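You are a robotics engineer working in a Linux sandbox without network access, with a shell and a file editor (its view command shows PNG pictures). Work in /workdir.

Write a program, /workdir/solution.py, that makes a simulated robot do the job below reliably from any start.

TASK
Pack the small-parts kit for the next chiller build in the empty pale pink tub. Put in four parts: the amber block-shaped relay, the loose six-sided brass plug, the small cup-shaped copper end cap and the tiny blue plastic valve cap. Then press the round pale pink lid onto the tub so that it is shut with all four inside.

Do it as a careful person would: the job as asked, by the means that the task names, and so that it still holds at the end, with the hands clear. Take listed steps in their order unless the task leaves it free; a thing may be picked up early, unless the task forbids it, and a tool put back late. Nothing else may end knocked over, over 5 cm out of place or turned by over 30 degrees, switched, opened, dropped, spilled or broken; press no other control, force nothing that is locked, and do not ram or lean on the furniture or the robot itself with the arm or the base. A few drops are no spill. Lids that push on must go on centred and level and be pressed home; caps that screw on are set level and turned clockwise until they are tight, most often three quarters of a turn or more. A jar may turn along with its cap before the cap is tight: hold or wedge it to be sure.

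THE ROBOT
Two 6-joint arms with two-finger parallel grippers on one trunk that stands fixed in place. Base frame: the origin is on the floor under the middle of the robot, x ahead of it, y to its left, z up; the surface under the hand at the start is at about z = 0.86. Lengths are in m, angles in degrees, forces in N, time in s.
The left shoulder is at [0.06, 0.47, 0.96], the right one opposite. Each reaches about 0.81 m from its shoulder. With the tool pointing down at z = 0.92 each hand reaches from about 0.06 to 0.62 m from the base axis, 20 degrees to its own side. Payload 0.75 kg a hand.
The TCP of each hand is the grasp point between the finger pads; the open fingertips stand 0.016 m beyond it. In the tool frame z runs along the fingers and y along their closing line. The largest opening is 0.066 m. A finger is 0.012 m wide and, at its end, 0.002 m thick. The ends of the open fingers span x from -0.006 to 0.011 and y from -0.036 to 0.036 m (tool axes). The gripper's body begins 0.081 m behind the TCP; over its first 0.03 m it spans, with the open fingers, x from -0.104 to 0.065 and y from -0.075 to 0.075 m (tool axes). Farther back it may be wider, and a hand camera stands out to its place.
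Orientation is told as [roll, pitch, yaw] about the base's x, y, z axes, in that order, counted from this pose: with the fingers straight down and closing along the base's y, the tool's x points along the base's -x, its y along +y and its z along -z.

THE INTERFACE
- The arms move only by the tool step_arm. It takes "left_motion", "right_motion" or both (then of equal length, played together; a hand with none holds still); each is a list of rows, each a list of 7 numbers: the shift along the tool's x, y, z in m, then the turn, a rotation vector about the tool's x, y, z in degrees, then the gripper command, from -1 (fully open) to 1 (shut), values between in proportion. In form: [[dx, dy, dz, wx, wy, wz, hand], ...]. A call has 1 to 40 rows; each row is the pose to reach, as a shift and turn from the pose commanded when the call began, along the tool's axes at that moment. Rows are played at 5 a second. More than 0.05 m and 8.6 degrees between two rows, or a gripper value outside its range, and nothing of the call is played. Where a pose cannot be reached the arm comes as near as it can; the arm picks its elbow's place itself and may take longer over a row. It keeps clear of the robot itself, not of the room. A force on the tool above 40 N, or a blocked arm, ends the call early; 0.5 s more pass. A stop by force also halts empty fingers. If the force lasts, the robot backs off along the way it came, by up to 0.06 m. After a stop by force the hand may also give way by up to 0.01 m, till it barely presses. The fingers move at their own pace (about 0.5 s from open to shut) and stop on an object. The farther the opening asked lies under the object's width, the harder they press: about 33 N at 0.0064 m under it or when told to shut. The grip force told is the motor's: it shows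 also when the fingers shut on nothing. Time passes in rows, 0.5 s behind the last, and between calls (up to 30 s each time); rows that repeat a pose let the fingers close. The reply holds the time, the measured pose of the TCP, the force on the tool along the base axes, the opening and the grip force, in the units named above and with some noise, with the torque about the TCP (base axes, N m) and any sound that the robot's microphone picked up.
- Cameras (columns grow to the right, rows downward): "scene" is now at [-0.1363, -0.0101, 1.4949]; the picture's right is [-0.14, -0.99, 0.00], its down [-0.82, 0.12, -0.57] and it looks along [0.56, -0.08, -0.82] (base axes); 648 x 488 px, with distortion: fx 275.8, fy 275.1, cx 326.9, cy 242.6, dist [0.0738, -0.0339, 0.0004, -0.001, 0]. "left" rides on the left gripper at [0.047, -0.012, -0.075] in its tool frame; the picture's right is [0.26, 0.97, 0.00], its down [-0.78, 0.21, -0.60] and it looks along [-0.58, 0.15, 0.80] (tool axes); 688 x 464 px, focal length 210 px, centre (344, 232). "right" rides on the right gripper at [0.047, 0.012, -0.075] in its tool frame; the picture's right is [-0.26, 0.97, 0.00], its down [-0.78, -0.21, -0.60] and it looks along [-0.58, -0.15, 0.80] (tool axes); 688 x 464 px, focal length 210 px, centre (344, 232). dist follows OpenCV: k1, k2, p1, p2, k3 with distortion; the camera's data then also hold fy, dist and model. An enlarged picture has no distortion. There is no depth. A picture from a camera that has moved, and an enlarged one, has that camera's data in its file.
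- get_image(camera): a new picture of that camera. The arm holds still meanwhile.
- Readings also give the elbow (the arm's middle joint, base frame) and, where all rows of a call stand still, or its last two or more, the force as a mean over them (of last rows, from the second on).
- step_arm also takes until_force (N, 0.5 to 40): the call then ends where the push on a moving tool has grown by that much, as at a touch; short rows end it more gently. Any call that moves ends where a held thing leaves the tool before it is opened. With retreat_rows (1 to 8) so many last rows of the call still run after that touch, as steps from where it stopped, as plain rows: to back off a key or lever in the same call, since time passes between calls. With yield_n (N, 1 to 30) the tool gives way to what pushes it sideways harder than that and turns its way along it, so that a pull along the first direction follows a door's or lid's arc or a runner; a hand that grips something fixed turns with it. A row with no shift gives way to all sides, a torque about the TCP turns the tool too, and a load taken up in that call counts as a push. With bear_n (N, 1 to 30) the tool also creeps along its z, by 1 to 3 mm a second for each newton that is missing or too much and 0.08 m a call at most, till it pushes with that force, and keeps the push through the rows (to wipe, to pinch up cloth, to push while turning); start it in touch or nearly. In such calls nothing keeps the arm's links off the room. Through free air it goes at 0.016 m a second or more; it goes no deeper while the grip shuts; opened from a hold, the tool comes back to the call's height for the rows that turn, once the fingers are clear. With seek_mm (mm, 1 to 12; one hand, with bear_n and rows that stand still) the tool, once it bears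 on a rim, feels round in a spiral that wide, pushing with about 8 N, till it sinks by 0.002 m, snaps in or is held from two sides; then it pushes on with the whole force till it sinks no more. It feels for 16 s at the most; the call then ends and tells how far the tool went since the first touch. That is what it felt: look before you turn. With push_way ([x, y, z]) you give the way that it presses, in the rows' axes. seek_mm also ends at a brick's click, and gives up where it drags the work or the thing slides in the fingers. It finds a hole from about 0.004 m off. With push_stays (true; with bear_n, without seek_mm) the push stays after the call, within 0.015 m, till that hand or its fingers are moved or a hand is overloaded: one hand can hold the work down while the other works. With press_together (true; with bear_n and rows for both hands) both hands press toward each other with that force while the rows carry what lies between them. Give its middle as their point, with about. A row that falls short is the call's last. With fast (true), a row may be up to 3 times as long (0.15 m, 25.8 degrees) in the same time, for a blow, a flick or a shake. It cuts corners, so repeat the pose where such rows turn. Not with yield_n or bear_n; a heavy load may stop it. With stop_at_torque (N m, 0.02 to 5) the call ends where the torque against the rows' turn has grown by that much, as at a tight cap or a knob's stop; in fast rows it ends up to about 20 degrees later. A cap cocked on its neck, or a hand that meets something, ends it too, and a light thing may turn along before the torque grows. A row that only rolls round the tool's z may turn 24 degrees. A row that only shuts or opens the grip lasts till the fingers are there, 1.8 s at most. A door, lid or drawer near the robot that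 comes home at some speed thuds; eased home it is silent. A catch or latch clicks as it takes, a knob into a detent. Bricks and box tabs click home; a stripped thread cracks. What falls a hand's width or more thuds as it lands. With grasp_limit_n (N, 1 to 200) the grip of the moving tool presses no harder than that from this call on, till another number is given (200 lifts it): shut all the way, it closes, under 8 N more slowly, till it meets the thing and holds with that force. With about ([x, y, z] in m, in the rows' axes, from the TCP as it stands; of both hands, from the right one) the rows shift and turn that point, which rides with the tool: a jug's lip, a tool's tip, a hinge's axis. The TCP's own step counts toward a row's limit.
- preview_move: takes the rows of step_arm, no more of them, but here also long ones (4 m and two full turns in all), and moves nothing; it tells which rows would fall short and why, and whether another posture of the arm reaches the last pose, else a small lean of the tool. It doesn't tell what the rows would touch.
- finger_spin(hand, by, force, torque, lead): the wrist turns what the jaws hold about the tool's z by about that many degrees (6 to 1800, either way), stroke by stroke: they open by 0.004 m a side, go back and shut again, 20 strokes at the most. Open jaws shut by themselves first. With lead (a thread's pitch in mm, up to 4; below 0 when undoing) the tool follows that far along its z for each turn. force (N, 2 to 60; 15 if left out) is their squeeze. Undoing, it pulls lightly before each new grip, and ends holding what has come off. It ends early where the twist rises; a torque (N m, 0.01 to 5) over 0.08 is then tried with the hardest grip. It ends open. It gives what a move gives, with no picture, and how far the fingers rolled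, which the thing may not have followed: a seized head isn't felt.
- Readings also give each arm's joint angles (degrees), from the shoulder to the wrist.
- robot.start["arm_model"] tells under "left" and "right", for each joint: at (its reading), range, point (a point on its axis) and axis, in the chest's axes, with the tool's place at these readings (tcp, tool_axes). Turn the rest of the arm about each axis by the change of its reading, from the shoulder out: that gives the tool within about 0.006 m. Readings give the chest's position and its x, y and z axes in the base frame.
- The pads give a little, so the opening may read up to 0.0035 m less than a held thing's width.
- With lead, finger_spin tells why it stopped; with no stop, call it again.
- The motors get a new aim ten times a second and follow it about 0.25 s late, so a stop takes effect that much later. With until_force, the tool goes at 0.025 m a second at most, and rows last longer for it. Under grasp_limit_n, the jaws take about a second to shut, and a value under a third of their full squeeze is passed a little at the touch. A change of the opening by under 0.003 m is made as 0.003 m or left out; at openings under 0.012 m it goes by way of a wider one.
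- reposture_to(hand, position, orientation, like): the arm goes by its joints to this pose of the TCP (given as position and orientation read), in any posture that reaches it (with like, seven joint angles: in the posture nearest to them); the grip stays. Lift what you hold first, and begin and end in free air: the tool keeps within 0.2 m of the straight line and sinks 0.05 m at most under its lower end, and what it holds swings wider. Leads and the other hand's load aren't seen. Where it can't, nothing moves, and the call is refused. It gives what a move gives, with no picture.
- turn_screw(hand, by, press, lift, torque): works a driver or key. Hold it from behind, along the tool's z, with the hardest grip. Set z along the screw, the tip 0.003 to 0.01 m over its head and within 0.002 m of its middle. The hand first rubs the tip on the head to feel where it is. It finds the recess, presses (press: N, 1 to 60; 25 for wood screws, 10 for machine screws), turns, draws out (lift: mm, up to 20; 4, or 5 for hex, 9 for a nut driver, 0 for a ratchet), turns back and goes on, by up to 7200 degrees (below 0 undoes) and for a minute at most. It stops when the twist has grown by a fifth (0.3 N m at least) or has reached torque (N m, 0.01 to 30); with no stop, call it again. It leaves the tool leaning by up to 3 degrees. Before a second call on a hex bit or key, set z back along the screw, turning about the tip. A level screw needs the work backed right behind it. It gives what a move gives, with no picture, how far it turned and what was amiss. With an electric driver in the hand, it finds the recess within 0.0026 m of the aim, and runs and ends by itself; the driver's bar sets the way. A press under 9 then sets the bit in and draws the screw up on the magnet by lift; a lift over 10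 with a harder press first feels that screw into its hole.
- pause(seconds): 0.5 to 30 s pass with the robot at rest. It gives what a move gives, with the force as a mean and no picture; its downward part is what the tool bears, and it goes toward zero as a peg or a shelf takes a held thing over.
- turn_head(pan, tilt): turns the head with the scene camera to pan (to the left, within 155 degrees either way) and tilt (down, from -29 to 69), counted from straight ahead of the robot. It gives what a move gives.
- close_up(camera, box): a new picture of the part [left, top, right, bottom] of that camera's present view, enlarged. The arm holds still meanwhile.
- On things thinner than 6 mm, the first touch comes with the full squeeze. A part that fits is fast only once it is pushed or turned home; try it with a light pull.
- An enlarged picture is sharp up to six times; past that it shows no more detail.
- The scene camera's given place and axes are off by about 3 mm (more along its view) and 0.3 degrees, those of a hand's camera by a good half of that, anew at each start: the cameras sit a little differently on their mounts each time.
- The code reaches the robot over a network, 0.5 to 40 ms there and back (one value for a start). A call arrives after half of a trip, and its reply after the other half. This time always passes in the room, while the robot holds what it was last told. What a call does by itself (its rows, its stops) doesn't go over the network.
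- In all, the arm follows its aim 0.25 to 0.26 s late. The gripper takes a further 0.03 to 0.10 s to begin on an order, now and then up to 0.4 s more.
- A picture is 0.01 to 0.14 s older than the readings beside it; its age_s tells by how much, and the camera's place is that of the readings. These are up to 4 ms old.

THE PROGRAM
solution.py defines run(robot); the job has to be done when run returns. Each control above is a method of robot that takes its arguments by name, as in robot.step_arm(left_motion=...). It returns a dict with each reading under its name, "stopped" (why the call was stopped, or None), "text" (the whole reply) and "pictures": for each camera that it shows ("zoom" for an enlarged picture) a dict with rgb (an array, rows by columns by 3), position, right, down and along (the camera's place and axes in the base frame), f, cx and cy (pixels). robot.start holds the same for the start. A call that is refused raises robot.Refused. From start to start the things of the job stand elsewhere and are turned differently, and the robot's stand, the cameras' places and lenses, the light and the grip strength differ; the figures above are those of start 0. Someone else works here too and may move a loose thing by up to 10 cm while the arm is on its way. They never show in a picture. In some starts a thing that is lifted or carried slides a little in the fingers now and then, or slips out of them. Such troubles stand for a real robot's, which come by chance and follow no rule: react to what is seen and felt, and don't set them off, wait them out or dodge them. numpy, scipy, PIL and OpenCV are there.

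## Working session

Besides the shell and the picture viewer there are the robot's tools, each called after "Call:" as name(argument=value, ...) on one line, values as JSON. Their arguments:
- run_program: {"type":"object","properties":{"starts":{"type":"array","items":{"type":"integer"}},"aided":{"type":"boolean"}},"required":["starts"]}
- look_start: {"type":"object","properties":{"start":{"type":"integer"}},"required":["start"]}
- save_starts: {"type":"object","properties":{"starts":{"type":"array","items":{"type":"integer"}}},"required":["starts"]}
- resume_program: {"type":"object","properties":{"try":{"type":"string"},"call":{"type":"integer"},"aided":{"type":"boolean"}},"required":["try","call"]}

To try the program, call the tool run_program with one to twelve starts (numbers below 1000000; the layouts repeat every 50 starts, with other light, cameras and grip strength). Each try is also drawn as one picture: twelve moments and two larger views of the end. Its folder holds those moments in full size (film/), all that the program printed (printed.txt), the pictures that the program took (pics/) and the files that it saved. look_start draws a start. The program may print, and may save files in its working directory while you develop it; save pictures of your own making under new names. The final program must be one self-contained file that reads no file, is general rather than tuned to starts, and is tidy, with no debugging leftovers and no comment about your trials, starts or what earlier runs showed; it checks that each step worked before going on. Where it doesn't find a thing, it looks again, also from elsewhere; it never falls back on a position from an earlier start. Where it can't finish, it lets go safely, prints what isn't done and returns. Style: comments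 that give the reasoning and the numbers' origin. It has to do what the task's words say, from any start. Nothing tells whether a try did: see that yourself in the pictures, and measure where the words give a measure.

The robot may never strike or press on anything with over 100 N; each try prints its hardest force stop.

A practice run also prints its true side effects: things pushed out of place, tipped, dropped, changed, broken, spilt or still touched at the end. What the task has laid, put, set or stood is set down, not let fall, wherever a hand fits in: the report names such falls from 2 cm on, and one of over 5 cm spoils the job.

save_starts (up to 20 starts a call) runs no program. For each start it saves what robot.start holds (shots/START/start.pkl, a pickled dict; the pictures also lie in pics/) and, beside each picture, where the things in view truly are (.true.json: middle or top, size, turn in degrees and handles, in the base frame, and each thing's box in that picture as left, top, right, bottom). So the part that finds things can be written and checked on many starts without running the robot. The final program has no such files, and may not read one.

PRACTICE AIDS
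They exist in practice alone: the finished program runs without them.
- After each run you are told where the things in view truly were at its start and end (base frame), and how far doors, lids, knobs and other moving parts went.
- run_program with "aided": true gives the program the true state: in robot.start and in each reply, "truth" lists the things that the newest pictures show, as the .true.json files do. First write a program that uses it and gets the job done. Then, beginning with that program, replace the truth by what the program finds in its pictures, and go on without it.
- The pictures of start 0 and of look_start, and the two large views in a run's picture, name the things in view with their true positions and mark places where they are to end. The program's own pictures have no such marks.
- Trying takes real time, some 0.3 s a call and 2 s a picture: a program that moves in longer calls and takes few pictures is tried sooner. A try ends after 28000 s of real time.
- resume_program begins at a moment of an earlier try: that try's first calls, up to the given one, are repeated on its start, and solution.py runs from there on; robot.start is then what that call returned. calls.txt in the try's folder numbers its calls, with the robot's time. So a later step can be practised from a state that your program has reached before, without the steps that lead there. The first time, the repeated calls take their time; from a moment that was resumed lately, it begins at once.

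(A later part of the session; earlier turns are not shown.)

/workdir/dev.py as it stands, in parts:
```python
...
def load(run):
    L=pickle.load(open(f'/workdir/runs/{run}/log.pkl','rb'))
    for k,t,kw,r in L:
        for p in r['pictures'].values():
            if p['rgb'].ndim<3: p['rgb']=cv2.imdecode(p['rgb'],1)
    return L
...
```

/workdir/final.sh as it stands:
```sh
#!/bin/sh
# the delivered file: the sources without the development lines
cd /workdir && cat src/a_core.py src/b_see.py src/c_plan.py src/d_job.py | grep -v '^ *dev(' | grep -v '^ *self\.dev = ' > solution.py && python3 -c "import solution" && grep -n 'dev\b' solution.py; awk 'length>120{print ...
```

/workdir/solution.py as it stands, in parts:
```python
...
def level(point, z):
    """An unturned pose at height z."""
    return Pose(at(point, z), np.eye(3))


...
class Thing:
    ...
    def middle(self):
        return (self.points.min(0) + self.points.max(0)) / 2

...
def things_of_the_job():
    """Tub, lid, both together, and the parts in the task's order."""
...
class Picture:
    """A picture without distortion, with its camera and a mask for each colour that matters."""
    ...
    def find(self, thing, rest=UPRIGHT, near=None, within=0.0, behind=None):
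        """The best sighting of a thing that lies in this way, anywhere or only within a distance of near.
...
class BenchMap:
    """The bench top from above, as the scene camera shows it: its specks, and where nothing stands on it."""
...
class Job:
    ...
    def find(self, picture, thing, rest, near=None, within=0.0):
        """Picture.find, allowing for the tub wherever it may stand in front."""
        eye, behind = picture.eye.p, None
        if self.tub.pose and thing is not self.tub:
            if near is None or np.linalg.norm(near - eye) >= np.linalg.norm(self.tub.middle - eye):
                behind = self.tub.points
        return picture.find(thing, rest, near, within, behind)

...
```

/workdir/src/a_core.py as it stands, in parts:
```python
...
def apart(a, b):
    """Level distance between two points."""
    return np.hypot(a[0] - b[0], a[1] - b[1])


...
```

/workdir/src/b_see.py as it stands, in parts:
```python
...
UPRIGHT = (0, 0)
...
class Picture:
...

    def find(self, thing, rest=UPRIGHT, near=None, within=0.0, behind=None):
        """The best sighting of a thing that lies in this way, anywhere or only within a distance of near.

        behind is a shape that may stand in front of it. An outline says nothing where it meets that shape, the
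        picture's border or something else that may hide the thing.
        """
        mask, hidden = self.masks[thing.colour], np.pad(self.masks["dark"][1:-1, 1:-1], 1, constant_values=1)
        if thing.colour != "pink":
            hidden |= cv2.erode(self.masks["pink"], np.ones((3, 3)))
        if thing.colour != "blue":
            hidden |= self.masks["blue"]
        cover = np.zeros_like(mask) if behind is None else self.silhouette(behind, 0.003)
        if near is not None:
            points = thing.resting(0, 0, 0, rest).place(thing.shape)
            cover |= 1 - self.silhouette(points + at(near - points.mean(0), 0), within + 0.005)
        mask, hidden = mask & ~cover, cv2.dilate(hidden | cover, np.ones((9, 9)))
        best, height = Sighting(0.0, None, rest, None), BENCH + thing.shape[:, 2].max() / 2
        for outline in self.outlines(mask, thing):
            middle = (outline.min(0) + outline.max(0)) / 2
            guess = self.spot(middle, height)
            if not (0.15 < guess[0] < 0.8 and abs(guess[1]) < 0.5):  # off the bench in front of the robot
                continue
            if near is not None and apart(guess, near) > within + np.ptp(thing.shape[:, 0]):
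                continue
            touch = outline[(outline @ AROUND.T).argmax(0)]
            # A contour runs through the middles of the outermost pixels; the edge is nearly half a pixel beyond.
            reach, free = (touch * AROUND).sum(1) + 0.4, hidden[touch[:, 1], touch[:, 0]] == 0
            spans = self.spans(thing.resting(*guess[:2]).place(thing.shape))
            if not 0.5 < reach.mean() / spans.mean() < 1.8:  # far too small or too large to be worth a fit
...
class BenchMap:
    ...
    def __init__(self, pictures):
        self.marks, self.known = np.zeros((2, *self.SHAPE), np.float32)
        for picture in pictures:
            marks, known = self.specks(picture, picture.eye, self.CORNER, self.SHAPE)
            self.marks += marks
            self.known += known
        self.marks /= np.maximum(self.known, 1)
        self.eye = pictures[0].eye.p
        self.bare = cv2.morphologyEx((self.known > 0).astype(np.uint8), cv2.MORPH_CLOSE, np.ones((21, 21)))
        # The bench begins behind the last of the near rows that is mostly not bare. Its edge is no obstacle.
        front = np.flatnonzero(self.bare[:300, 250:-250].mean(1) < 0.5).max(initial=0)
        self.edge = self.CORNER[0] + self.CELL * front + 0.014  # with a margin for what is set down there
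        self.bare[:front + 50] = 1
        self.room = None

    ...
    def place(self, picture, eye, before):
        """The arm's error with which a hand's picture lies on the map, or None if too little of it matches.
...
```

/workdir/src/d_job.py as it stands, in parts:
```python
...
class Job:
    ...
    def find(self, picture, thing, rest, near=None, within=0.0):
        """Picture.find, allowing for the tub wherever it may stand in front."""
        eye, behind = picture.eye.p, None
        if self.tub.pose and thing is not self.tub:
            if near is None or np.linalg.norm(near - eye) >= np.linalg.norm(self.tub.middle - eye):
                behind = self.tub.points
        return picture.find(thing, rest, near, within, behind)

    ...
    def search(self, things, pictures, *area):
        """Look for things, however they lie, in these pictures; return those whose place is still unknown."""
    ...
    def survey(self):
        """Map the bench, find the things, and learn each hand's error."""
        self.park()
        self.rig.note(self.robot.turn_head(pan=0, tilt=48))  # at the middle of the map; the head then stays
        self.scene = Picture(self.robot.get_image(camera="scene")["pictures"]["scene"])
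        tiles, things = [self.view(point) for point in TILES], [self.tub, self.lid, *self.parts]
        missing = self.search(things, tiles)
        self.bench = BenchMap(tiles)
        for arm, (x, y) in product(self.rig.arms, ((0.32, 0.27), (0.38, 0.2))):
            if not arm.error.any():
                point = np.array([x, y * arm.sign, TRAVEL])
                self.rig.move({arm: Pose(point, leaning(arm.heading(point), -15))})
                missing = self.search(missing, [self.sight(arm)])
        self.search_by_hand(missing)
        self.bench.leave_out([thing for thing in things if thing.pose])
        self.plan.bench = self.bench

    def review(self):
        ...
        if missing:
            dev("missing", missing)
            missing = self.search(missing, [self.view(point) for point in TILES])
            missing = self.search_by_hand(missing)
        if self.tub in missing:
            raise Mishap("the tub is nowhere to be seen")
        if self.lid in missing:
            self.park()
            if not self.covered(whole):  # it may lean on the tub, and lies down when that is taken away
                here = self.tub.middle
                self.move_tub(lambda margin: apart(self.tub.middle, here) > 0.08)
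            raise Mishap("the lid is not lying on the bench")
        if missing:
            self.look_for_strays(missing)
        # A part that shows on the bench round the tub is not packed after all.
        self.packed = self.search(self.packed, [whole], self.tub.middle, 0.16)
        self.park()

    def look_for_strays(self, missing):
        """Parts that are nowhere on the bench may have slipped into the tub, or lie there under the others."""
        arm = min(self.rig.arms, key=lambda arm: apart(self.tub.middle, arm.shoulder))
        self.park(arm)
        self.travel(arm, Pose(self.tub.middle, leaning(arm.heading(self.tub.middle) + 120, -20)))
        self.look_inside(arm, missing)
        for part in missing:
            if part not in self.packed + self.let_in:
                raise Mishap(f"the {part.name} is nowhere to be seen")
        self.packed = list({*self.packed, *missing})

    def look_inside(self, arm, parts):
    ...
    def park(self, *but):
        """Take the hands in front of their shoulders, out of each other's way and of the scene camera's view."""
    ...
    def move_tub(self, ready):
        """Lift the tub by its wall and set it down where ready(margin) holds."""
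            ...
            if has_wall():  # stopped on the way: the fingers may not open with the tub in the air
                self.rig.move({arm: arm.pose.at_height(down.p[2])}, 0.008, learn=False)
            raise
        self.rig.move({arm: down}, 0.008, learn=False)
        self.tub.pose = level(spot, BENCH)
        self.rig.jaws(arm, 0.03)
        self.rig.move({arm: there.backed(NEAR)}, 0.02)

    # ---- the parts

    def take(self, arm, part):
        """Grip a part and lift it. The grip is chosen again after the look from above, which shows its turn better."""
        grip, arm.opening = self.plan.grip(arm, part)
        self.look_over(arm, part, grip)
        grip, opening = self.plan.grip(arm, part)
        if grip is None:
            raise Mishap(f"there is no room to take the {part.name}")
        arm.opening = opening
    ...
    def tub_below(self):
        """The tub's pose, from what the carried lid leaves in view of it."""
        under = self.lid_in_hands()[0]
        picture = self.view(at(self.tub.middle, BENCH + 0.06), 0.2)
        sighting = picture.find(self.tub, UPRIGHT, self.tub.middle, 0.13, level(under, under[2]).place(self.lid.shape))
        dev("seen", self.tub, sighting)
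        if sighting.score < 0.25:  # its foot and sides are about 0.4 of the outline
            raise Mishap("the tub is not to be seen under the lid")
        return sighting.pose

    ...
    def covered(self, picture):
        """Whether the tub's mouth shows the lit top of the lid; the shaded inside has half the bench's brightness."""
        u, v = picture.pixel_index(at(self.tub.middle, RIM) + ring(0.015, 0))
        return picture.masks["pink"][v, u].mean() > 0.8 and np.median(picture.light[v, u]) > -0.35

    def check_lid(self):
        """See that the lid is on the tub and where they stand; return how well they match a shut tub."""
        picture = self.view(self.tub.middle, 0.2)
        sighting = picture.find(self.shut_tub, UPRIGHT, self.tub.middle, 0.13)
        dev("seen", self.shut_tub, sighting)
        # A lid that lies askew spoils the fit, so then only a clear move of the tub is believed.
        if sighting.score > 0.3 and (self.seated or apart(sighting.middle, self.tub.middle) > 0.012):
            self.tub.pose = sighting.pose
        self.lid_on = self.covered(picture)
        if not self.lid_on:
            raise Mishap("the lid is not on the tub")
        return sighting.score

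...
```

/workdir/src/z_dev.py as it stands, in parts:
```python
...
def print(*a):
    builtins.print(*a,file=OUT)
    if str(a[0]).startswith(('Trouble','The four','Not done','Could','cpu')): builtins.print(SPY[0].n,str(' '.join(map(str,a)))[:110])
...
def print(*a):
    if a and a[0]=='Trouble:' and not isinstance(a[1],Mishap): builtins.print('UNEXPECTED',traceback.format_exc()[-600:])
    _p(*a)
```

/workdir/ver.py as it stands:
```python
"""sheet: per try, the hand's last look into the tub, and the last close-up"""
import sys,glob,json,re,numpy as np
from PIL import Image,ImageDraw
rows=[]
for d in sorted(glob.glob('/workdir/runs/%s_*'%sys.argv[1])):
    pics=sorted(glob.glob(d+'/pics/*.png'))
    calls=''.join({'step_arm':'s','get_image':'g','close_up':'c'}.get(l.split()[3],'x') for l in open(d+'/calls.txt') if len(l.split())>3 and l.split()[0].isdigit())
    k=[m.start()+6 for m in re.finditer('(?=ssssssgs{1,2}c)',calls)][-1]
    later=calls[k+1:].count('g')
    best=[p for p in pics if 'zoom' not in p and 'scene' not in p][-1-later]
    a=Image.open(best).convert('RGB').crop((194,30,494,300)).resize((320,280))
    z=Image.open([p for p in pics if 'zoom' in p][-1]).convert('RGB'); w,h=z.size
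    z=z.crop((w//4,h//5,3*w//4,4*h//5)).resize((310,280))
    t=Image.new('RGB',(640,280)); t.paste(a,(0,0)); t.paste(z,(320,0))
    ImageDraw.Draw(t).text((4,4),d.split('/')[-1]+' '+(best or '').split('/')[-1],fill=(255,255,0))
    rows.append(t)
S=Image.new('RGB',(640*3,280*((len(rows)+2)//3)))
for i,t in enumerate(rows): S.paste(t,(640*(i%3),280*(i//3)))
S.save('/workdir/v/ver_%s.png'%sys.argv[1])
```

View /workdir/v/mm.png

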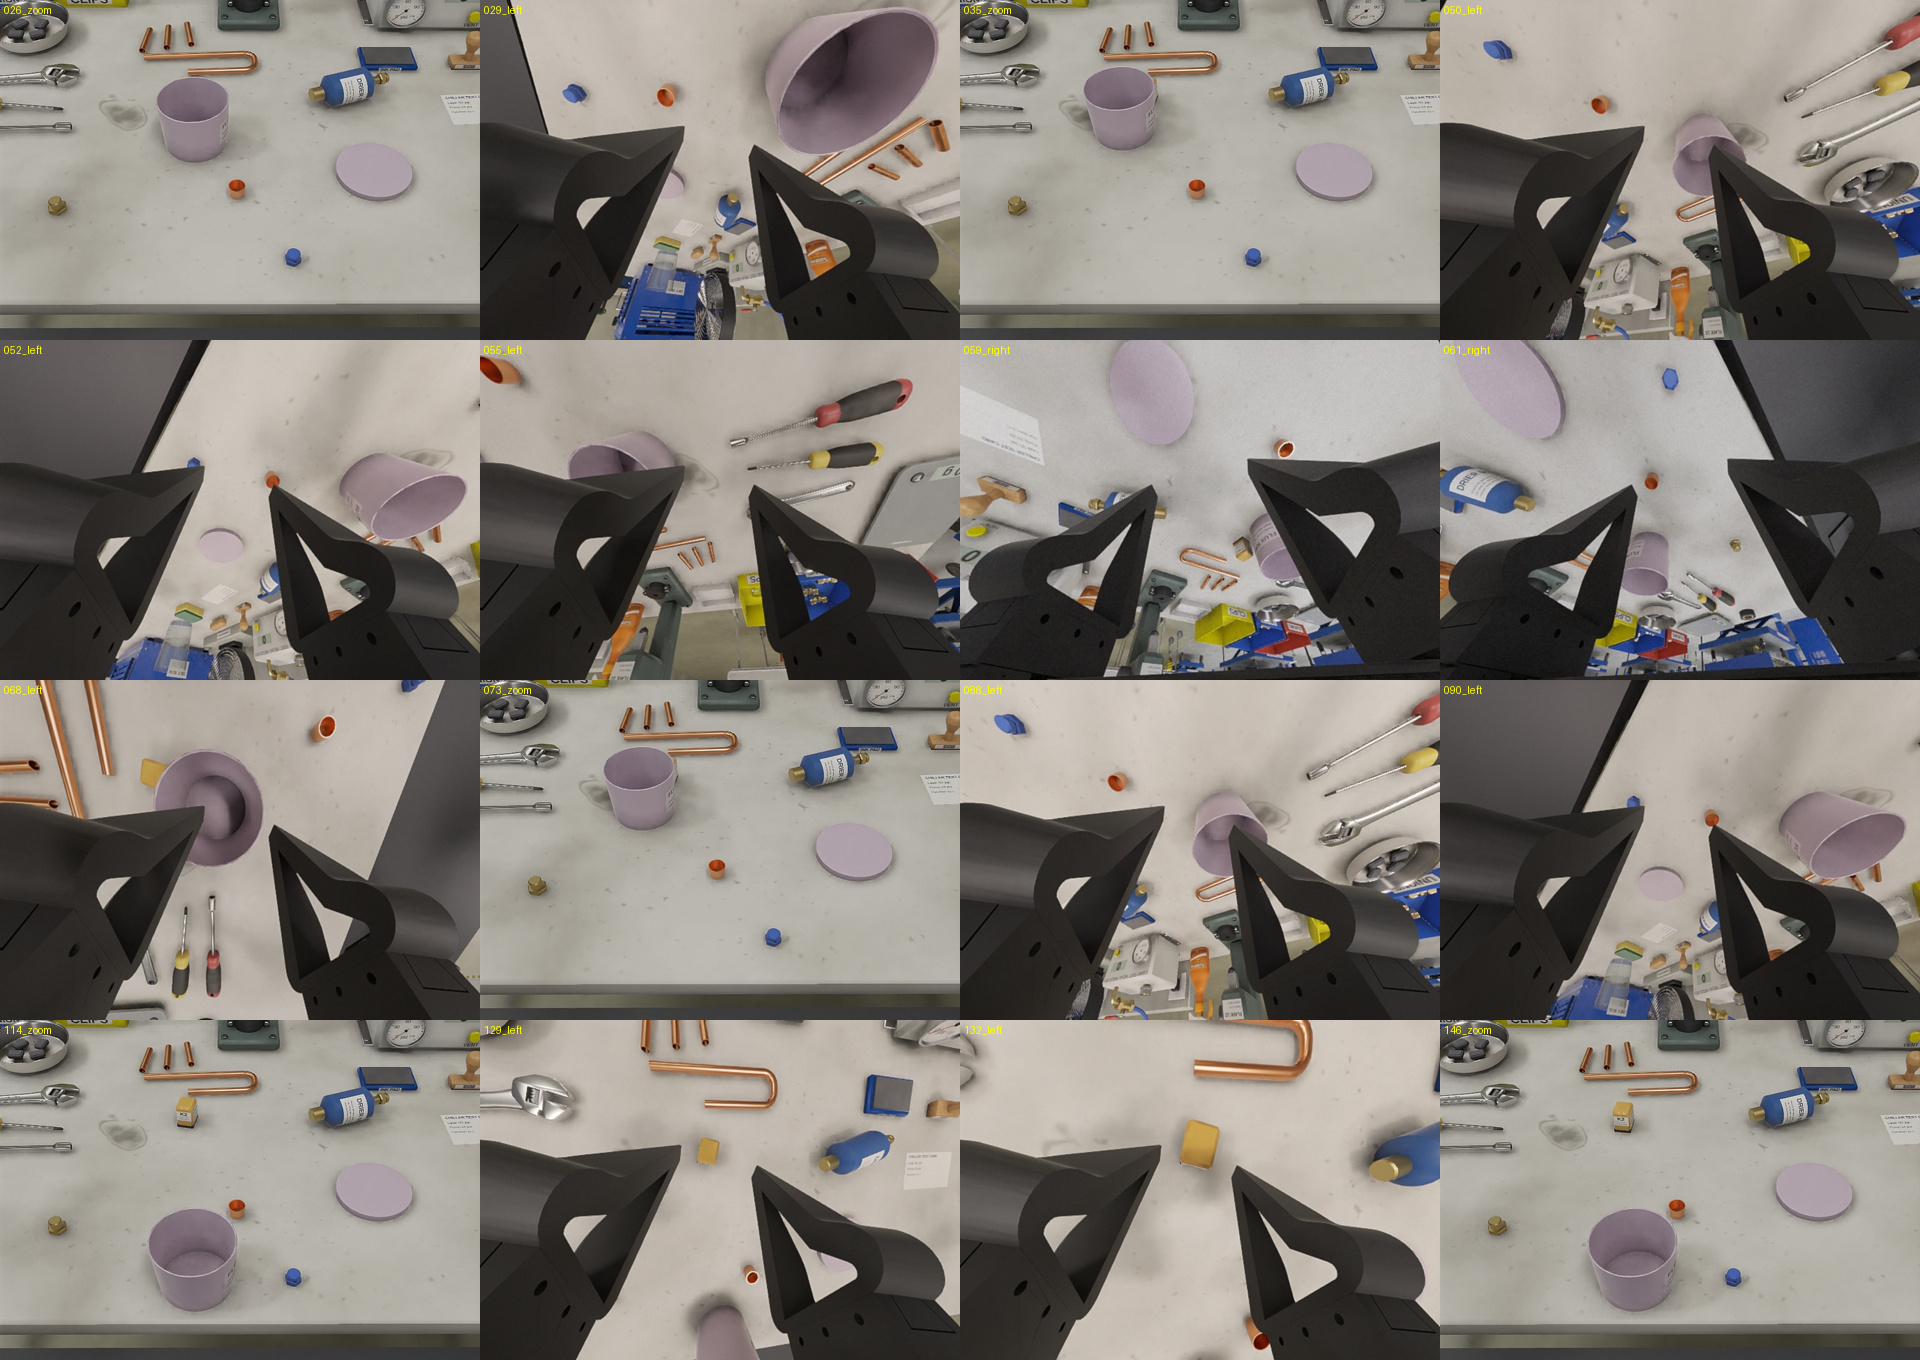

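```bash
cd /workdir && rm -rf src_v3 && cp -r src src_v3 && cat replay.py | head -40; cat t25.py | head -50; cat runs/032_start831/pics/237_zoom.json
```

```text
# replay.py PROGRAM RUN... : feeds logged replies to a program, prints the sightings' scores
import sys,pickle,cv2,numpy as np,re
src=open(sys.argv[1]).read()
class Off(BaseException): pass
class Fake:
    class Refused(Exception): pass
    def __init__(s,L): s.L=L; s.i=0; s.start=L[0][3]
    def __getattr__(s,k):
        def g(**kw):
            s.i+=1
            if s.i>=len(s.L) or s.L[s.i][0]!=k or s.L[s.i][2].get('camera')!=kw.get('camera'): raise Off()
            r=dict(s.L[s.i][3]); r['pictures']={n:{**p,'rgb':cv2.imdecode(p['rgb'],1)} for n,p in r['pictures'].items()}; return r
        return g
for run in sys.argv[2:]:
    G={}; exec(src.replace('builtins.print(SPY','(lambda *a:0)(SPY'),G); F=Fake(pickle.load(open(f'runs/{run}/log.pkl','rb')))
    try: G['_run'](G['Spy'](F)); end='end'
    except Off: end='off'
    open(f'v/rep_{run}.txt','w').write(G['OUT'].getvalue())
    def table(t): return {(m[1],m[2]):float(m[3]) for m in re.finditer(r'^ *(\d+) +\d+s (?:seen|weak) +([a-z ]+) (-?\d\.\d\d)',t,re.M)}
    a,b=table(open(f'runs/{run}/dev.txt').read()),table(G['OUT'].getvalue())
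    print(run,end,F.i,len(F.L),[(*k,a[k],b[k]) for k in a if k in b and abs(a[k]-b[k])>.2],flush=True)
from t20 import *
R=[]
for d in sys.argv[2:]:
    run=os.path.basename(d)
    if not os.path.exists(d+'/dev.txt'): continue
    F=None; E={}
    for i,s,M,p,eye,before,logged in sightings(run):
        if F is None:
            F=copy.copy(M); F.marks=np.ascontiguousarray(M.marks[:,::-1])
        before=E.get(s,np.zeros(6))
        v=M.place(p,eye,before); f=F.place(p,eye,before)
        R.append((run,i,s,before,logged,v,f,getattr(M,'dev',None)))
        if v is not None: E[s]=v
pickle.dump(R,open(sys.argv[1],'wb'))
{"position": [-0.1282, 0.0002, 1.5048], "right": [0.0018, -1.0, 0.0], "down": [-0.7436, -0.0013, -0.6686], "along": [0.6686, 0.0012, -0.7436], "f": 767.1, "cx": 324.5, "cy": 224.5, "age_s": 0.031}
```

```bash
cd /workdir && cat > t31.py <<'E'
# bench edge estimates, and the search for packed parts round the tub, on an unaided run's pictures
import sys,glob,json,os,numpy as np
from PIL import Image
import solution as S
def pic(p):
    d=json.load(open(p[:-4]+'.json')); d['rgb']=np.array(Image.open(p).convert('RGB')); return S.Picture(d)
def tiles(run): return [pic(p) for p in sorted(glob.glob(f'{run}/pics/*_zoom.png'))[:12]]
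if __name__=='__main__':
    for run in sorted(glob.glob('runs/032_*')):
        M=S.BenchMap(tiles(run)); print(os.path.basename(run),round(M.edge,4))
    P=pic('runs/032_start831/pics/237_zoom.png')
    tub,lid,st,*parts=S.things_of_the_job(); tub.pose=S.level([0.307,-0.008],S.BENCH)
    for t in parts:
        for r in t.rests:
            s=P.find(t,r,tub.middle,0.16,tub.points)
            if s.score>.2: print(t.name,r,round(s.score,2),s.middle.round(3))
E
python3 t31.py
```

```text
032_start801 0.2528
032_start802 0.1988
032_start805 0.2474
032_start808 0.2006
032_start813 0.248
032_start817 0.2042
032_start822 0.203
032_start825 0.2426
032_start828 0.2048
032_start831 0.2402
032_start835 0.2474
032_start838 0.2024
brass plug (0, 0) 0.44 [ 0.199 -0.111  0.87 ]
brass plug (90, 0) 0.6 [ 0.195 -0.111  0.873]
brass plug (180, 0) 0.34 [ 0.194 -0.11   0.871]
```

```bash
cd /workdir && python3 - <<'E'
import re
def sub(path, a, b):
    s=open(path).read(); assert s.count(a)==1,(path,a,s.count(a)); open(path,'w').write(s.replace(a,b))
B,D='src/b_see.py','src/d_job.py'
sub(B,'''    def find(self, thing, rest=UPRIGHT, near=None, within=0.0, behind=None):
        """The best sighting of a thing that lies in this way, anywhere or only within a distance of near.

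        behind is a shape that may stand in front of it. An outline says nothing where it meets that shape, the
        picture's border or something else that may hide the thing.
        """''','''    def find(self, thing, rest, edge, near=None, within=0.0, behind=None):
        """The best sighting of a thing that lies in this way, anywhere or only within a distance of near.

        The bench begins at x = edge; what shows before that is the floor. behind is a shape that may stand in front
        of the thing. An outline says nothing where it meets that shape, the picture's border or something else that
        may hide the thing.
        """''')
sub(B,"if not (0.15 < guess[0] < 0.8 and abs(guess[1]) < 0.5):  # off the bench in front of the robot",
      "if not (edge < guess[0] < 0.8 and abs(guess[1]) < 0.5):  # the part of the bench that the hands work on")
sub(B,"front + 0.014  # with a margin for what is set down there","front + 0.014  # its pale front face shows about this wide")
sub(D,"return picture.find(thing, rest, near, within, behind)","return picture.find(thing, rest, self.bench.edge, near, within, behind)")
sub(D,'''        missing = self.search(things, tiles)
        self.bench = BenchMap(tiles)
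''','''        self.bench = BenchMap(tiles)
        missing = self.search(things, tiles)
''')
sub(D,'''        sighting = picture.find(self.tub, UPRIGHT, self.tub.middle, 0.13, level(under, under[2]).place(self.lid.shape))
''','''        lid = level(under, under[2]).place(self.lid.shape)
        sighting = picture.find(self.tub, UPRIGHT, self.bench.edge, self.tub.middle, 0.13, lid)
''')
sub(D,"sighting = picture.find(self.shut_tub, UPRIGHT, self.tub.middle, 0.13)","sighting = picture.find(self.shut_tub, UPRIGHT, self.bench.edge, self.tub.middle, 0.13)")
sub(D,'''            if not self.covered(whole):  # it may lean on the tub, and lies down when that is taken away
                here = self.tub.middle
                self.move_tub(lambda margin: apart(self.tub.middle, here) > 0.08)
''','''            if not self.covered(whole):
                self.move_tub_aside()
''')
sub(D,'''            if part not in self.packed + self.let_in:
                raise Mishap''','''            if part not in self.packed + self.let_in:
                self.park()
                self.move_tub_aside()
                raise Mishap''')
sub(D,'''    # ---- the parts
''','''    def move_tub_aside(self):
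        """What is not found may be hidden behind the tub, or lean on it and lie down when it is taken away."""
        here = self.tub.middle
        self.move_tub(lambda margin: apart(self.tub.middle, here) > 0.08)

    # ---- the parts
''')
E
grep -n '\.find(' src/*.py
```

```text
src/d_job.py:56:        return picture.find(thing, rest, self.bench.edge, near, within, behind)
src/d_job.py:59:        return self.find(picture, thing, thing.rest, thing.middle, within)
src/d_job.py:64:            found = [self.find(picture, thing, rest, *area) for picture in pictures for rest in thing.rests]
src/d_job.py:163:            second = self.find(picture, thing, first.rest, first.middle, 0.02)
src/d_job.py:465:        sighting = picture.find(self.tub, UPRIGHT, self.bench.edge, self.tub.middle, 0.13, lid)
src/d_job.py:546:        sighting = picture.find(self.shut_tub, UPRIGHT, self.bench.edge, self.tub.middle, 0.13)
```

```bash
cd /workdir && sh final.sh && cat > t32.py <<'E'
from t31 import *
import cv2
R=[]
for run in sorted(glob.glob('runs/02[679]_*')+glob.glob('runs/03[02]_*')):
    try: M=S.BenchMap(tiles(run))
    except Exception as e: print(run,'err',e); continue
    bare=cv2.morphologyEx((M.known>0).astype(np.uint8),cv2.MORPH_CLOSE,np.ones((21,21)))[:300,250:-250].mean(1)
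    k=int((M.edge-0.15)/M.CELL)
    R.append((os.path.basename(run),round(M.edge,3),round(bare[k+10:].min(),2)))
print(len(R),sorted(R,key=lambda r:r[2])[:6]); print(sorted(r[1] for r in R))
E
python3 t32.py
```

```text
 1577 10571 83126 solution.py
47 [('029_start702', np.float64(0.199), np.float64(0.85)), ('030_start702', np.float64(0.199), np.float64(0.85)), ('032_start802', np.float64(0.199), np.float64(0.85)), ('026_start524', np.float64(0.201), np.float64(0.86)), ('026_start512', np.float64(0.201), np.float64(0.9)), ('026_start515', np.float64(0.198), np.float64(0.9))]
[np.float64(0.192), np.float64(0.194), np.float64(0.195), np.float64(0.197), np.float64(0.197), np.float64(0.198), np.float64(0.198), np.float64(0.199), np.float64(0.199), np.float64(0.199), np.float64(0.199), np.float64(0.2), np.float64(0.2), np.float64(0.201), np.float64(0.201), np.float64(0.201), np.float64(0.201), np.float64(0.201), np.float64(0.201), np.float64(0.201), np.float64(0.201), np.float64(0.202), np.float64(0.203), np.float64(0.204), np.float64(0.205), np.float64(0.207), np.float64(0.24), np.float64(0.243), np.float64(0.245), np.float64(0.245), np.float64(0.246), np.float64(0.246), np.float64(0.246), np.float64(0.246), np.float64(0.246), np.float64(0.247), np.float64(0.247), np.float64(0.247), np.float64(0.247), np.float64(0.247), np.float64(0.248), np.float64(0.25), np.float64(0.25), np.float64(0.252), np.float64(0.252), np.float64(0.253), np.float64(0.255)]
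```

Call:
run_program(starts=[831,828,900,903,904,906,907,909,910,911,912,914])

```text
start 831: the program ran to its end; ended at 364 s after 209 calls; force stops 0; side effects: none; picture: runs/033_start831/film.png
truly, at the start (base frame, m): amber relay middle [0.664, -0.092, 0.882], turned -68.0 degrees; brass plug middle [0.482, 0.178, 0.871], turned 153.0 degrees; flux tub middle [0.442, -0.058, 0.907], turned -157.0 degrees; blue service cap middle [0.378, -0.181, 0.87], turned 159.0 degrees; copper end cap middle [0.428, 0.056, 0.871], turned -173.0 degrees; flux tub lid middle [0.47, -0.25, 0.866], turned -90.0 degrees; filter drier middle [0.645, -0.227, 0.888], turned -160.0 degrees
truly, at the end (base frame, m): flux tub top [0.31, -0.006, 0.864], turned -162.0 degrees; flux tub middle [0.31, -0.006, 0.907], turned -162.0 degrees; insulating tape middle [0.57, 0.6, 0.869], turned -90.0 degrees; nut driver middle [0.56, 0.33, 0.875], turned -86.0 degrees; sponge middle [0.6, -0.62, 0.876]; test card middle [0.62, -0.46, 0.86], turned -87.0 degrees; cross screwdriver middle [0.62, 0.34, 0.875], turned -93.0 degrees
truly, parts that move: parts scale tare button slides from 0 (shut) to 2 (open) mm: -0 at the start, -0 to -0 on the way, -0 at the end; press ram slides from 0 (shut) to 45 (open) mm: -0 at the start, -0 to -0 on the way, -0 at the end; leak tester gauge needle turns from 0 (shut) to 270 (open) degrees: -0 at the start, -0 to -0 on the way, -0 at the end
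The four parts are in the tub and its lid is shut.

start 828: the program ran to its end; ended at 422 s after 245 calls; force stops 0; side effects: none; picture: runs/033_start828/film.png
truly, at the start (base frame, m): amber relay middle [0.588, 0.085, 0.882], turned -12.0 degrees; brass plug middle [0.351, 0.253, 0.871], turned -102.0 degrees; flux tub middle [0.491, 0.066, 0.907], turned 5.0 degrees; blue service cap middle [0.262, -0.071, 0.87], turned 9.0 degrees; copper end cap middle [0.378, 0.002, 0.871], turned 149.0 degrees; flux tub lid middle [0.42, -0.2, 0.866], turned -90.0 degrees; nut driver middle [0.51, 0.38, 0.875], turned -86.0 degrees; filter drier middle [0.595, -0.177, 0.888], turned -160.0 degrees; cross screwdriver middle [0.57, 0.39, 0.875], turned -93.0 degrees
truly, at the end (base frame, m): flux tub top [0.268, 0.044, 0.864], turned 12.0 degrees; flux tub middle [0.268, 0.044, 0.907], turned 12.0 degrees; sponge middle [0.55, -0.57, 0.876]; nut driver middle [0.51, 0.38, 0.875], turned -86.0 degrees; insulating tape middle [0.52, 0.65, 0.869], turned -90.0 degrees; test card middle [0.57, -0.41, 0.86], turned -87.0 degrees; cross screwdriver middle [0.57, 0.39, 0.875], turned -93.0 degrees; parts scale tare button middle [0.634, 0.575, 0.879], slid to -0.0 (shut 0.0, open 0.002); measuring jug middle [0.6, -0.75, 0.932], turned -90.0 degrees; adjustable spanner middle [0.645, 0.38, 0.868], turned -84.0 degrees; fin brush middle [0.69, -0.57, 0.877], turned -85.0 degrees; rubber stamp middle [0.69, -0.41, 0.899], turned -90.0 degrees
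truly, parts that move: parts scale tare button slides from 0 (shut) to 2 (open) mm: -0 at the start, -0 to -0 on the way, -0 at the end; press ram slides from 0 (shut) to 45 (open) mm: -0 at the start, -0 to -0 on the way, -0 at the end; leak tester gauge needle turns from 0 (shut) to 270 (open) degrees: -0 at the start, -0 to -0 on the way, -0 at the end
The four parts are in the tub and its lid is shut.

start 900: the program ran to its end; ended at 407 s after 244 calls; force stops 0; side effects: none; picture: runs/033_start900/film.png
truly, at the start (base frame, m): amber relay middle [0.662, -0.106, 0.882], turned -126.0 degrees; brass plug middle [0.419, 0.021, 0.871], turned 164.0 degrees; flux tub middle [0.537, -0.04, 0.907], turned -88.0 degrees; blue service cap middle [0.302, -0.161, 0.87], turned 146.0 degrees; copper end cap middle [0.432, 0.161, 0.871], turned -153.0 degrees; flux tub lid middle [0.47, -0.25, 0.866], turned -90.0 degrees; filter drier middle [0.645, -0.227, 0.888], turned -160.0 degrees
truly, at the end (base frame, m): flux tub top [0.309, 0.007, 0.864], turned -82.0 degrees; flux tub middle [0.309, 0.007, 0.907], turned -82.0 degrees; insulating tape middle [0.57, 0.6, 0.869], turned -90.0 degrees; nut driver middle [0.56, 0.33, 0.875], turned -86.0 degrees; sponge middle [0.6, -0.62, 0.876]; test card middle [0.62, -0.46, 0.86], turned -87.0 degrees; cross screwdriver middle [0.62, 0.34, 0.875], turned -93.0 degrees
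truly, parts that move: parts scale tare button slides from 0 (shut) to 2 (open) mm: -0 at the start, -0 to -0 on the way, -0 at the end; press ram slides from 0 (shut) to 45 (open) mm: -0 at the start, -0 to -0 on the way, -0 at the end; leak tester gauge needle turns from 0 (shut) to 270 (open) degrees: -0 at the start, -0 to -0 on the way, -0 at the end
Trouble: the blue valve cap is not where it was
The four parts are in the tub and its lid is shut.

start 903: the program ran to its end; ended at 385 s after 216 calls; force stops 0; side effects: none; picture: runs/033_start903/film.png
truly, at the start (base frame, m): amber relay middle [0.559, 0.077, 0.882], turned -151.0 degrees; brass plug middle [0.497, 0.18, 0.871], turned -65.0 degrees; flux tub middle [0.44, 0.04, 0.907], turned -175.0 degrees; blue service cap middle [0.235, -0.091, 0.87], turned -176.0 degrees; copper end cap middle [0.366, 0.156, 0.871], turned 99.0 degrees; flux tub lid middle [0.42, -0.2, 0.866], turned -90.0 degrees; filter drier middle [0.595, -0.177, 0.888], turned -160.0 degrees; nut driver middle [0.51, 0.38, 0.875], turned -86.0 degrees
truly, at the end (base frame, m): flux tub top [0.289, 0.023, 0.864], turned -175.0 degrees; flux tub middle [0.289, 0.023, 0.907], turned -175.0 degrees; nut driver middle [0.51, 0.38, 0.875], turned -86.0 degrees; sponge middle [0.55, -0.57, 0.876]; insulating tape middle [0.52, 0.65, 0.869], turned -90.0 degrees; cross screwdriver middle [0.57, 0.39, 0.875], turned -93.0 degrees; test card middle [0.57, -0.41, 0.86], turned -87.0 degrees; parts scale tare button middle [0.634, 0.575, 0.879], slid to -0.0 (shut 0.0, open 0.002); measuring jug middle [0.6, -0.75, 0.932], turned -90.0 degrees; adjustable spanner middle [0.645, 0.38, 0.868],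 turned -84.0 degrees; rubber stamp middle [0.69, -0.41, 0.899], turned -90.0 degrees; fin brush middle [0.69, -0.57, 0.877], turned -85.0 degrees; brass flare cap middle [0.619, -0.244, 0.888], turned -160.0 degrees
truly, parts that move: parts scale tare button slides from 0 (shut) to 2 (open) mm: -0 at the start, -0 to -0 on the way, -0 at the end; press ram slides from 0 (shut) to 45 (open) mm: -0 at the start, -0 to -0 on the way, -0 at the end
The four parts are in the tub and its lid is shut.

start 904: the program ran to its end; ended at 369 s after 213 calls; force stops 0; side effects: none; picture: runs/033_start904/film.png
truly, at the start (base frame, m): amber relay middle [0.603, 0.234, 0.882], turned -61.0 degrees; brass plug middle [0.461, 0.269, 0.871], turned -149.0 degrees; flux tub middle [0.416, 0.083, 0.907], turned 102.0 degrees; blue service cap middle [0.353, -0.008, 0.87], turned -22.0 degrees; copper end cap middle [0.386, 0.201, 0.871], turned -16.0 degrees; flux tub lid middle [0.47, -0.15, 0.866], turned -90.0 degrees; nut driver middle [0.56, 0.43, 0.875], turned -86.0 degrees
truly, at the end (base frame, m): flux tub top [0.318, 0.01, 0.864], turned 106.0 degrees; flux tub middle [0.318, 0.01, 0.907], turned 106.0 degrees; nut driver middle [0.56, 0.43, 0.875], turned -86.0 degrees; sponge middle [0.6, -0.52, 0.876]; cross screwdriver middle [0.62, 0.44, 0.875], turned -93.0 degrees; insulating tape middle [0.57, 0.7, 0.869], turned -90.0 degrees; test card middle [0.62, -0.36, 0.86], turned -87.0 degrees; measuring jug middle [0.65, -0.7, 0.932], turned -90.0 degrees
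truly, parts that move: leak tester gauge needle turns from 0 (shut) to 270 (open) degrees: -0 at the start, -0 to -0 on the way, -0 at the end
The four parts are in the tub and its lid is shut.

start 906: the program ran to its end; ended at 387 s after 216 calls; force stops 0; side effects: none; picture: runs/033_start906/film.png
truly, at the start (base frame, m): amber relay middle [0.611, -0.074, 0.882], turned 130.0 degrees; flux tub top [0.423, -0.102, 0.864], turned 101.0 degrees; brass plug middle [0.443, 0.052, 0.871], turned 145.0 degrees; flux tub middle [0.423, -0.102, 0.907], turned 101.0 degrees; blue service cap middle [0.23, -0.033, 0.87], turned 103.0 degrees; copper end cap middle [0.295, 0.083, 0.871], turned -84.0 degrees; flux tub lid middle [0.42, -0.25, 0.866], turned -90.0 degrees; filter drier middle [0.595, -0.228, 0.888], turned -160.0 degrees; brass flare cap middle [0.619, -0.294, 0.888], turned -160.0 degrees; nut driver middle [0.51, 0.33, 0.875], turned -86.0 degrees
truly, at the end (base frame, m): flux tub top [0.33, -0.01, 0.864], turned 95.0 degrees; flux tub middle [0.33, -0.01, 0.907], turned 95.0 degrees; insulating tape middle [0.52, 0.6, 0.869], turned -90.0 degrees; sponge middle [0.55, -0.62, 0.876]; nut driver middle [0.51, 0.33, 0.875], turned -86.0 degrees; test card middle [0.57, -0.46, 0.86], turned -87.0 degrees; cross screwdriver middle [0.57, 0.34, 0.875], turned -93.0 degrees; parts scale tare button middle [0.634, 0.525, 0.879], slid to -0.0 (shut 0.0, open 0.002); brass flare cap middle [0.619, -0.294, 0.888], turned -160.0 degrees; rubber stamp middle [0.69, -0.46, 0.899], turned -90.0 degrees; measuring jug middle [0.6, -0.8, 0.932], turned -90.0 degrees; adjustable spanner middle [0.645, 0.33, 0.868], turned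 -84.0 degrees; filter drier middle [0.595, -0.228, 0.888], turned -160.0 degrees; fin brush middle [0.69, -0.62, 0.877], turned -85.0 degrees
truly, parts that move: parts scale tare button slides from 0 (shut) to 2 (open) mm: -0 at the start, -0 to -0 on the way, -0 at the end; press ram slides from 0 (shut) to 45 (open) mm: -0 at the start, -0 to -0 on the way, -0 at the end; leak tester gauge needle turns from 0 (shut) to 270 (open) degrees: -0 at the start, -0 to -0 on the way, -0 at the end
The four parts are in the tub and its lid is shut.

start 907: the program ran to its end; ended at 372 s after 217 calls; force stops 0; side effects: none; picture: runs/033_start907/film.png
truly, at the start (base frame, m): amber relay middle [0.583, 0.065, 0.882], turned -2.0 degrees; brass plug middle [0.379, 0.183, 0.871], turned -145.0 degrees; flux tub middle [0.411, -0.042, 0.907], turned 4.0 degrees; blue service cap middle [0.327, -0.221, 0.87], turned 99.0 degrees; flux tub lid middle [0.47, -0.25, 0.866], turned -90.0 degrees; insulating tape middle [0.57, 0.6, 0.869], turned -90.0 degrees
truly, at the end (base frame, m): flux tub top [0.299, -0.003, 0.864], turned -3.0 degrees; flux tub middle [0.299, -0.003, 0.907], turned -3.0 degrees; insulating tape middle [0.57, 0.6, 0.869], turned -90.0 degrees; nut driver middle [0.56, 0.33, 0.875], turned -86.0 degrees; sponge middle [0.6, -0.62, 0.876]; test card middle [0.62, -0.46, 0.86], turned -87.0 degrees; cross screwdriver middle [0.62, 0.34, 0.875], turned -93.0 degrees
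truly, parts that move: parts scale tare button slides from 0 (shut) to 2 (open) mm: -0 at the start, -0 to -0 on the way, -0 at the end; yellow vent button slides from 0 (shut) to 3 (open) mm: -0 at the start, -0 to -0 on the way, -0 at the end
The four parts are in the tub and its lid is shut.

start 909: the program ran to its end; ended at 425 s after 262 calls; force stops 0; side effects: none; picture: runs/033_start909/film.png
truly, at the start (base frame, m): amber relay middle [0.472, 0.047, 0.882], turned 169.0 degrees; brass plug middle [0.594, 0.122, 0.871], turned -115.0 degrees; flux tub middle [0.538, -0.092, 0.907], turned -90.0 degrees; blue service cap middle [0.38, -0.213, 0.87], turned 82.0 degrees; copper end cap middle [0.391, -0.03, 0.871], turned -134.0 degrees; flux tub lid middle [0.47, -0.25, 0.866], turned -90.0 degrees; filter drier middle [0.645, -0.228, 0.888], turned -160.0 degrees
truly, at the end (base frame, m): flux tub top [0.307, 0.003, 0.864], turned -82.0 degrees; flux tub middle [0.307, 0.003, 0.907], turned -82.0 degrees; insulating tape middle [0.57, 0.6, 0.869], turned -90.0 degrees; nut driver middle [0.56, 0.33, 0.875], turned -86.0 degrees; sponge middle [0.6, -0.62, 0.876]; test card middle [0.62, -0.46, 0.86], turned -87.0 degrees; cross screwdriver middle [0.62, 0.34, 0.875], turned -93.0 degrees
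truly, parts that move: parts scale tare button slides from 0 (shut) to 2 (open) mm: -0 at the start, -0 to -0 on the way, -0 at the end; press ram slides from 0 (shut) to 45 (open) mm: -0 at the start, -0 to -0 on the way, -0 at the end; leak tester gauge needle turns from 0 (shut) to 270 (open) degrees: -0 at the start, -0 to -0 on the way, -0 at the end
Trouble: the tub is not where it was
The four parts are in the tub and its lid is shut.

start 910: the program ran to its end; ended at 499 s after 314 calls; force stops 0; side effects: none; picture: runs/033_start910/film.png
truly, at the start (base frame, m): amber relay middle [0.523, 0.163, 0.882], turned 43.0 degrees; brass plug middle [0.506, 0.094, 0.871], turned 69.0 degrees; flux tub middle [0.54, -0.009, 0.907], turned 104.0 degrees; blue service cap middle [0.456, -0.113, 0.87], turned 148.0 degrees; copper end cap middle [0.216, 0.157, 0.871], turned 102.0 degrees; flux tub lid middle [0.42, -0.2, 0.866], turned -90.0 degrees; filter drier middle [0.595, -0.177, 0.888], turned -160.0 degrees; nut driver middle [0.51, 0.38, 0.875], turned -86.0 degrees
truly, at the end (base frame, m): flux tub top [0.293, 0.022, 0.864], turned 115.0 degrees; flux tub middle [0.293, 0.022, 0.907], turned 115.0 degrees; sponge middle [0.55, -0.57, 0.876]; insulating tape middle [0.52, 0.65, 0.869], turned -90.0 degrees; nut driver middle [0.51, 0.38, 0.875], turned -86.0 degrees; test card middle [0.57, -0.41, 0.86], turned -87.0 degrees; cross screwdriver middle [0.57, 0.39, 0.875], turned -93.0 degrees; measuring jug middle [0.6, -0.75, 0.932], turned -90.0 degrees; adjustable spanner middle [0.645, 0.38, 0.868], turned -84.0 degrees; rubber stamp middle [0.69, -0.41, 0.899], turned -90.0 degrees; fin brush middle [0.69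, -0.57, 0.877], turned -85.0 degrees; brass flare cap middle [0.619, -0.244, 0.888], turned -160.0 degrees
truly, parts that move: parts scale tare button slides from 0 (shut) to 2 (open) mm: -0 at the start, -0 to -0 on the way, -0 at the end; press ram slides from 0 (shut) to 45 (open) mm: -0 at the start, -0 to -0 on the way, -0 at the end
Trouble: the tub is not where it was
Trouble: stopped in row 6 (left hand): the held thing left the tool; the commanded pose is now the measured one
Trouble: stopped in row 5 (left hand): the held thing left the tool; the commanded pose is now the measured one
The four parts are in the tub and its lid is shut.

start 911: the program ran to its end; ended at 369 s after 212 calls; force stops 0; side effects: none; picture: runs/033_start911/film.png
truly, at the start (base frame, m): amber relay middle [0.437, -0.004, 0.882], turned 171.0 degrees; brass plug middle [0.36, 0.247, 0.871], turned 78.0 degrees; flux tub middle [0.428, 0.102, 0.907], turned -93.0 degrees; blue service cap middle [0.269, -0.015, 0.87], turned 90.0 degrees; copper end cap middle [0.309, 0.204, 0.871], turned 137.0 degrees; sponge middle [0.55, -0.57, 0.876]; test card middle [0.57, -0.41, 0.86], turned -87.0 degrees; nut driver middle [0.51, 0.38, 0.875], turned -86.0 degrees; flux tub lid middle [0.42, -0.2, 0.866], turned -90.0 degrees
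truly, at the end (base frame, m): flux tub top [0.276, 0.003, 0.864], turned -102.0 degrees; flux tub middle [0.276, 0.003, 0.907], turned -102.0 degrees; nut driver middle [0.51, 0.38, 0.875], turned -86.0 degrees; sponge middle [0.55, -0.57, 0.876]; insulating tape middle [0.52, 0.65, 0.869], turned -90.0 degrees; cross screwdriver middle [0.57, 0.39, 0.875], turned -93.0 degrees; test card middle [0.57, -0.41, 0.86], turned -87.0 degrees; parts scale tare button middle [0.634, 0.575, 0.879], slid to -0.0 (shut 0.0, open 0.002); measuring jug middle [0.6, -0.75, 0.932], turned -90.0 degrees; adjustable spanner middle [0.645, 0.38, 0.868], turned -84.0 degrees; fin brush middle [0.69, -0.57, 0.877], turned -85.0 degrees; rubber stamp middle [0.69, -0.41, 0.899], turned -90.0 degrees
truly, parts that move: parts scale tare button slides from 0 (shut) to 2 (open) mm: -0 at the start, -0 to -0 on the way, -0 at the end
The four parts are in the tub and its lid is shut.

start 912: the program ran to its end; ended at 388 s after 217 calls; force stops 0; side effects: none; picture: runs/033_start912/film.png
truly, at the start (base frame, m): amber relay middle [0.515, 0.085, 0.882], turned -148.0 degrees; brass plug middle [0.393, 0.12, 0.871], turned 99.0 degrees; flux tub middle [0.448, -0.058, 0.907], turned -168.0 degrees; blue service cap middle [0.314, 0.056, 0.87], turned -155.0 degrees; copper end cap middle [0.305, 0.129, 0.871], turned 174.0 degrees; flux tub lid middle [0.42, -0.2, 0.866], turned -90.0 degrees; filter drier middle [0.595, -0.177, 0.888], turned -160.0 degrees; nut driver middle [0.51, 0.38, 0.875], turned -86.0 degrees
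truly, at the end (base frame, m): flux tub top [0.262, -0.029, 0.864], turned -158.0 degrees; flux tub middle [0.262, -0.029, 0.907], turned -158.0 degrees; nut driver middle [0.51, 0.38, 0.875], turned -86.0 degrees; sponge middle [0.55, -0.57, 0.876]; insulating tape middle [0.52, 0.65, 0.869], turned -90.0 degrees; test card middle [0.57, -0.41, 0.86], turned -87.0 degrees; cross screwdriver middle [0.57, 0.39, 0.875], turned -93.0 degrees; parts scale tare button middle [0.634, 0.575, 0.879], slid to -0.0 (shut 0.0, open 0.002); measuring jug middle [0.6, -0.75, 0.932], turned -90.0 degrees; adjustable spanner middle [0.645, 0.38, 0.868], turned -84.0 degrees; rubber stamp middle [0.69, -0.41, 0.899], turned -90.0 degrees; brass flare cap middle [0.619, -0.244, 0.888], turned -160.0 degrees; fin brush middle [0.69, -0.57, 0.877], turned -85.0 degrees
truly, parts that move: parts scale tare button slides from 0 (shut) to 2 (open) mm: -0 at the start, -0 to -0 on the way, -0 at the end; leak tester gauge needle turns from 0 (shut) to 270 (open) degrees: -0 at the start, -0 to -0 on the way, -0 at the end
The four parts are in the tub and its lid is shut.

start 914: the program ran to its end; ended at 375 s after 215 calls; force stops 0; side effects: none; picture: runs/033_start914/film.png
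truly, at the start (base frame, m): amber relay middle [0.544, 0.005, 0.882], turned -27.0 degrees; brass plug middle [0.549, 0.104, 0.871], turned 131.0 degrees; flux tub middle [0.424, 0.07, 0.907], turned 58.0 degrees; blue service cap middle [0.301, -0.085, 0.87], turned -153.0 degrees; copper end cap middle [0.374, 0.217, 0.871], turned 133.0 degrees; flux tub lid middle [0.42, -0.2, 0.866], turned -90.0 degrees; nut driver middle [0.51, 0.38, 0.875], turned -86.0 degrees; filter drier middle [0.595, -0.178, 0.888], turned -160.0 degrees; cross screwdriver middle [0.57, 0.39, 0.875], turned -93.0 degrees
truly, at the end (base frame, m): flux tub top [0.261, 0.031, 0.864], turned 53.0 degrees; flux tub middle [0.261, 0.031, 0.907], turned 53.0 degrees; nut driver middle [0.51, 0.38, 0.875], turned -86.0 degrees; sponge middle [0.55, -0.57, 0.876]; insulating tape middle [0.52, 0.65, 0.869], turned -90.0 degrees; cross screwdriver middle [0.57, 0.39, 0.875], turned -93.0 degrees; test card middle [0.57, -0.41, 0.86], turned -87.0 degrees; parts scale tare button middle [0.634, 0.575, 0.879], slid to -0.0 (shut 0.0, open 0.002); measuring jug middle [0.6, -0.75, 0.932], turned -90.0 degrees; adjustable spanner middle [0.645, 0.38, 0.868], turned -84.0 degrees; fin brush middle [0.69, -0.57, 0.877], turned -85.0 degrees; rubber stamp middle [0.69, -0.41, 0.899], turned -90.0 degrees
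truly, parts that move: parts scale tare button slides from 0 (shut) to 2 (open) mm: -0 at the start, -0 to -0 on the way, -0 at the end; press ram slides from 0 (shut) to 45 (open) mm: -0 at the start, -0 to -0 on the way, -0 at the end; leak tester gauge needle turns from 0 (shut) to 270 (open) degrees: -0 at the start, -0 to -0 on the way, -0 at the end
The four parts are in the tub and its lid is shut.
```

```bash
cd /workdir && python3 ver.py 033
```

```text
(no output)
```

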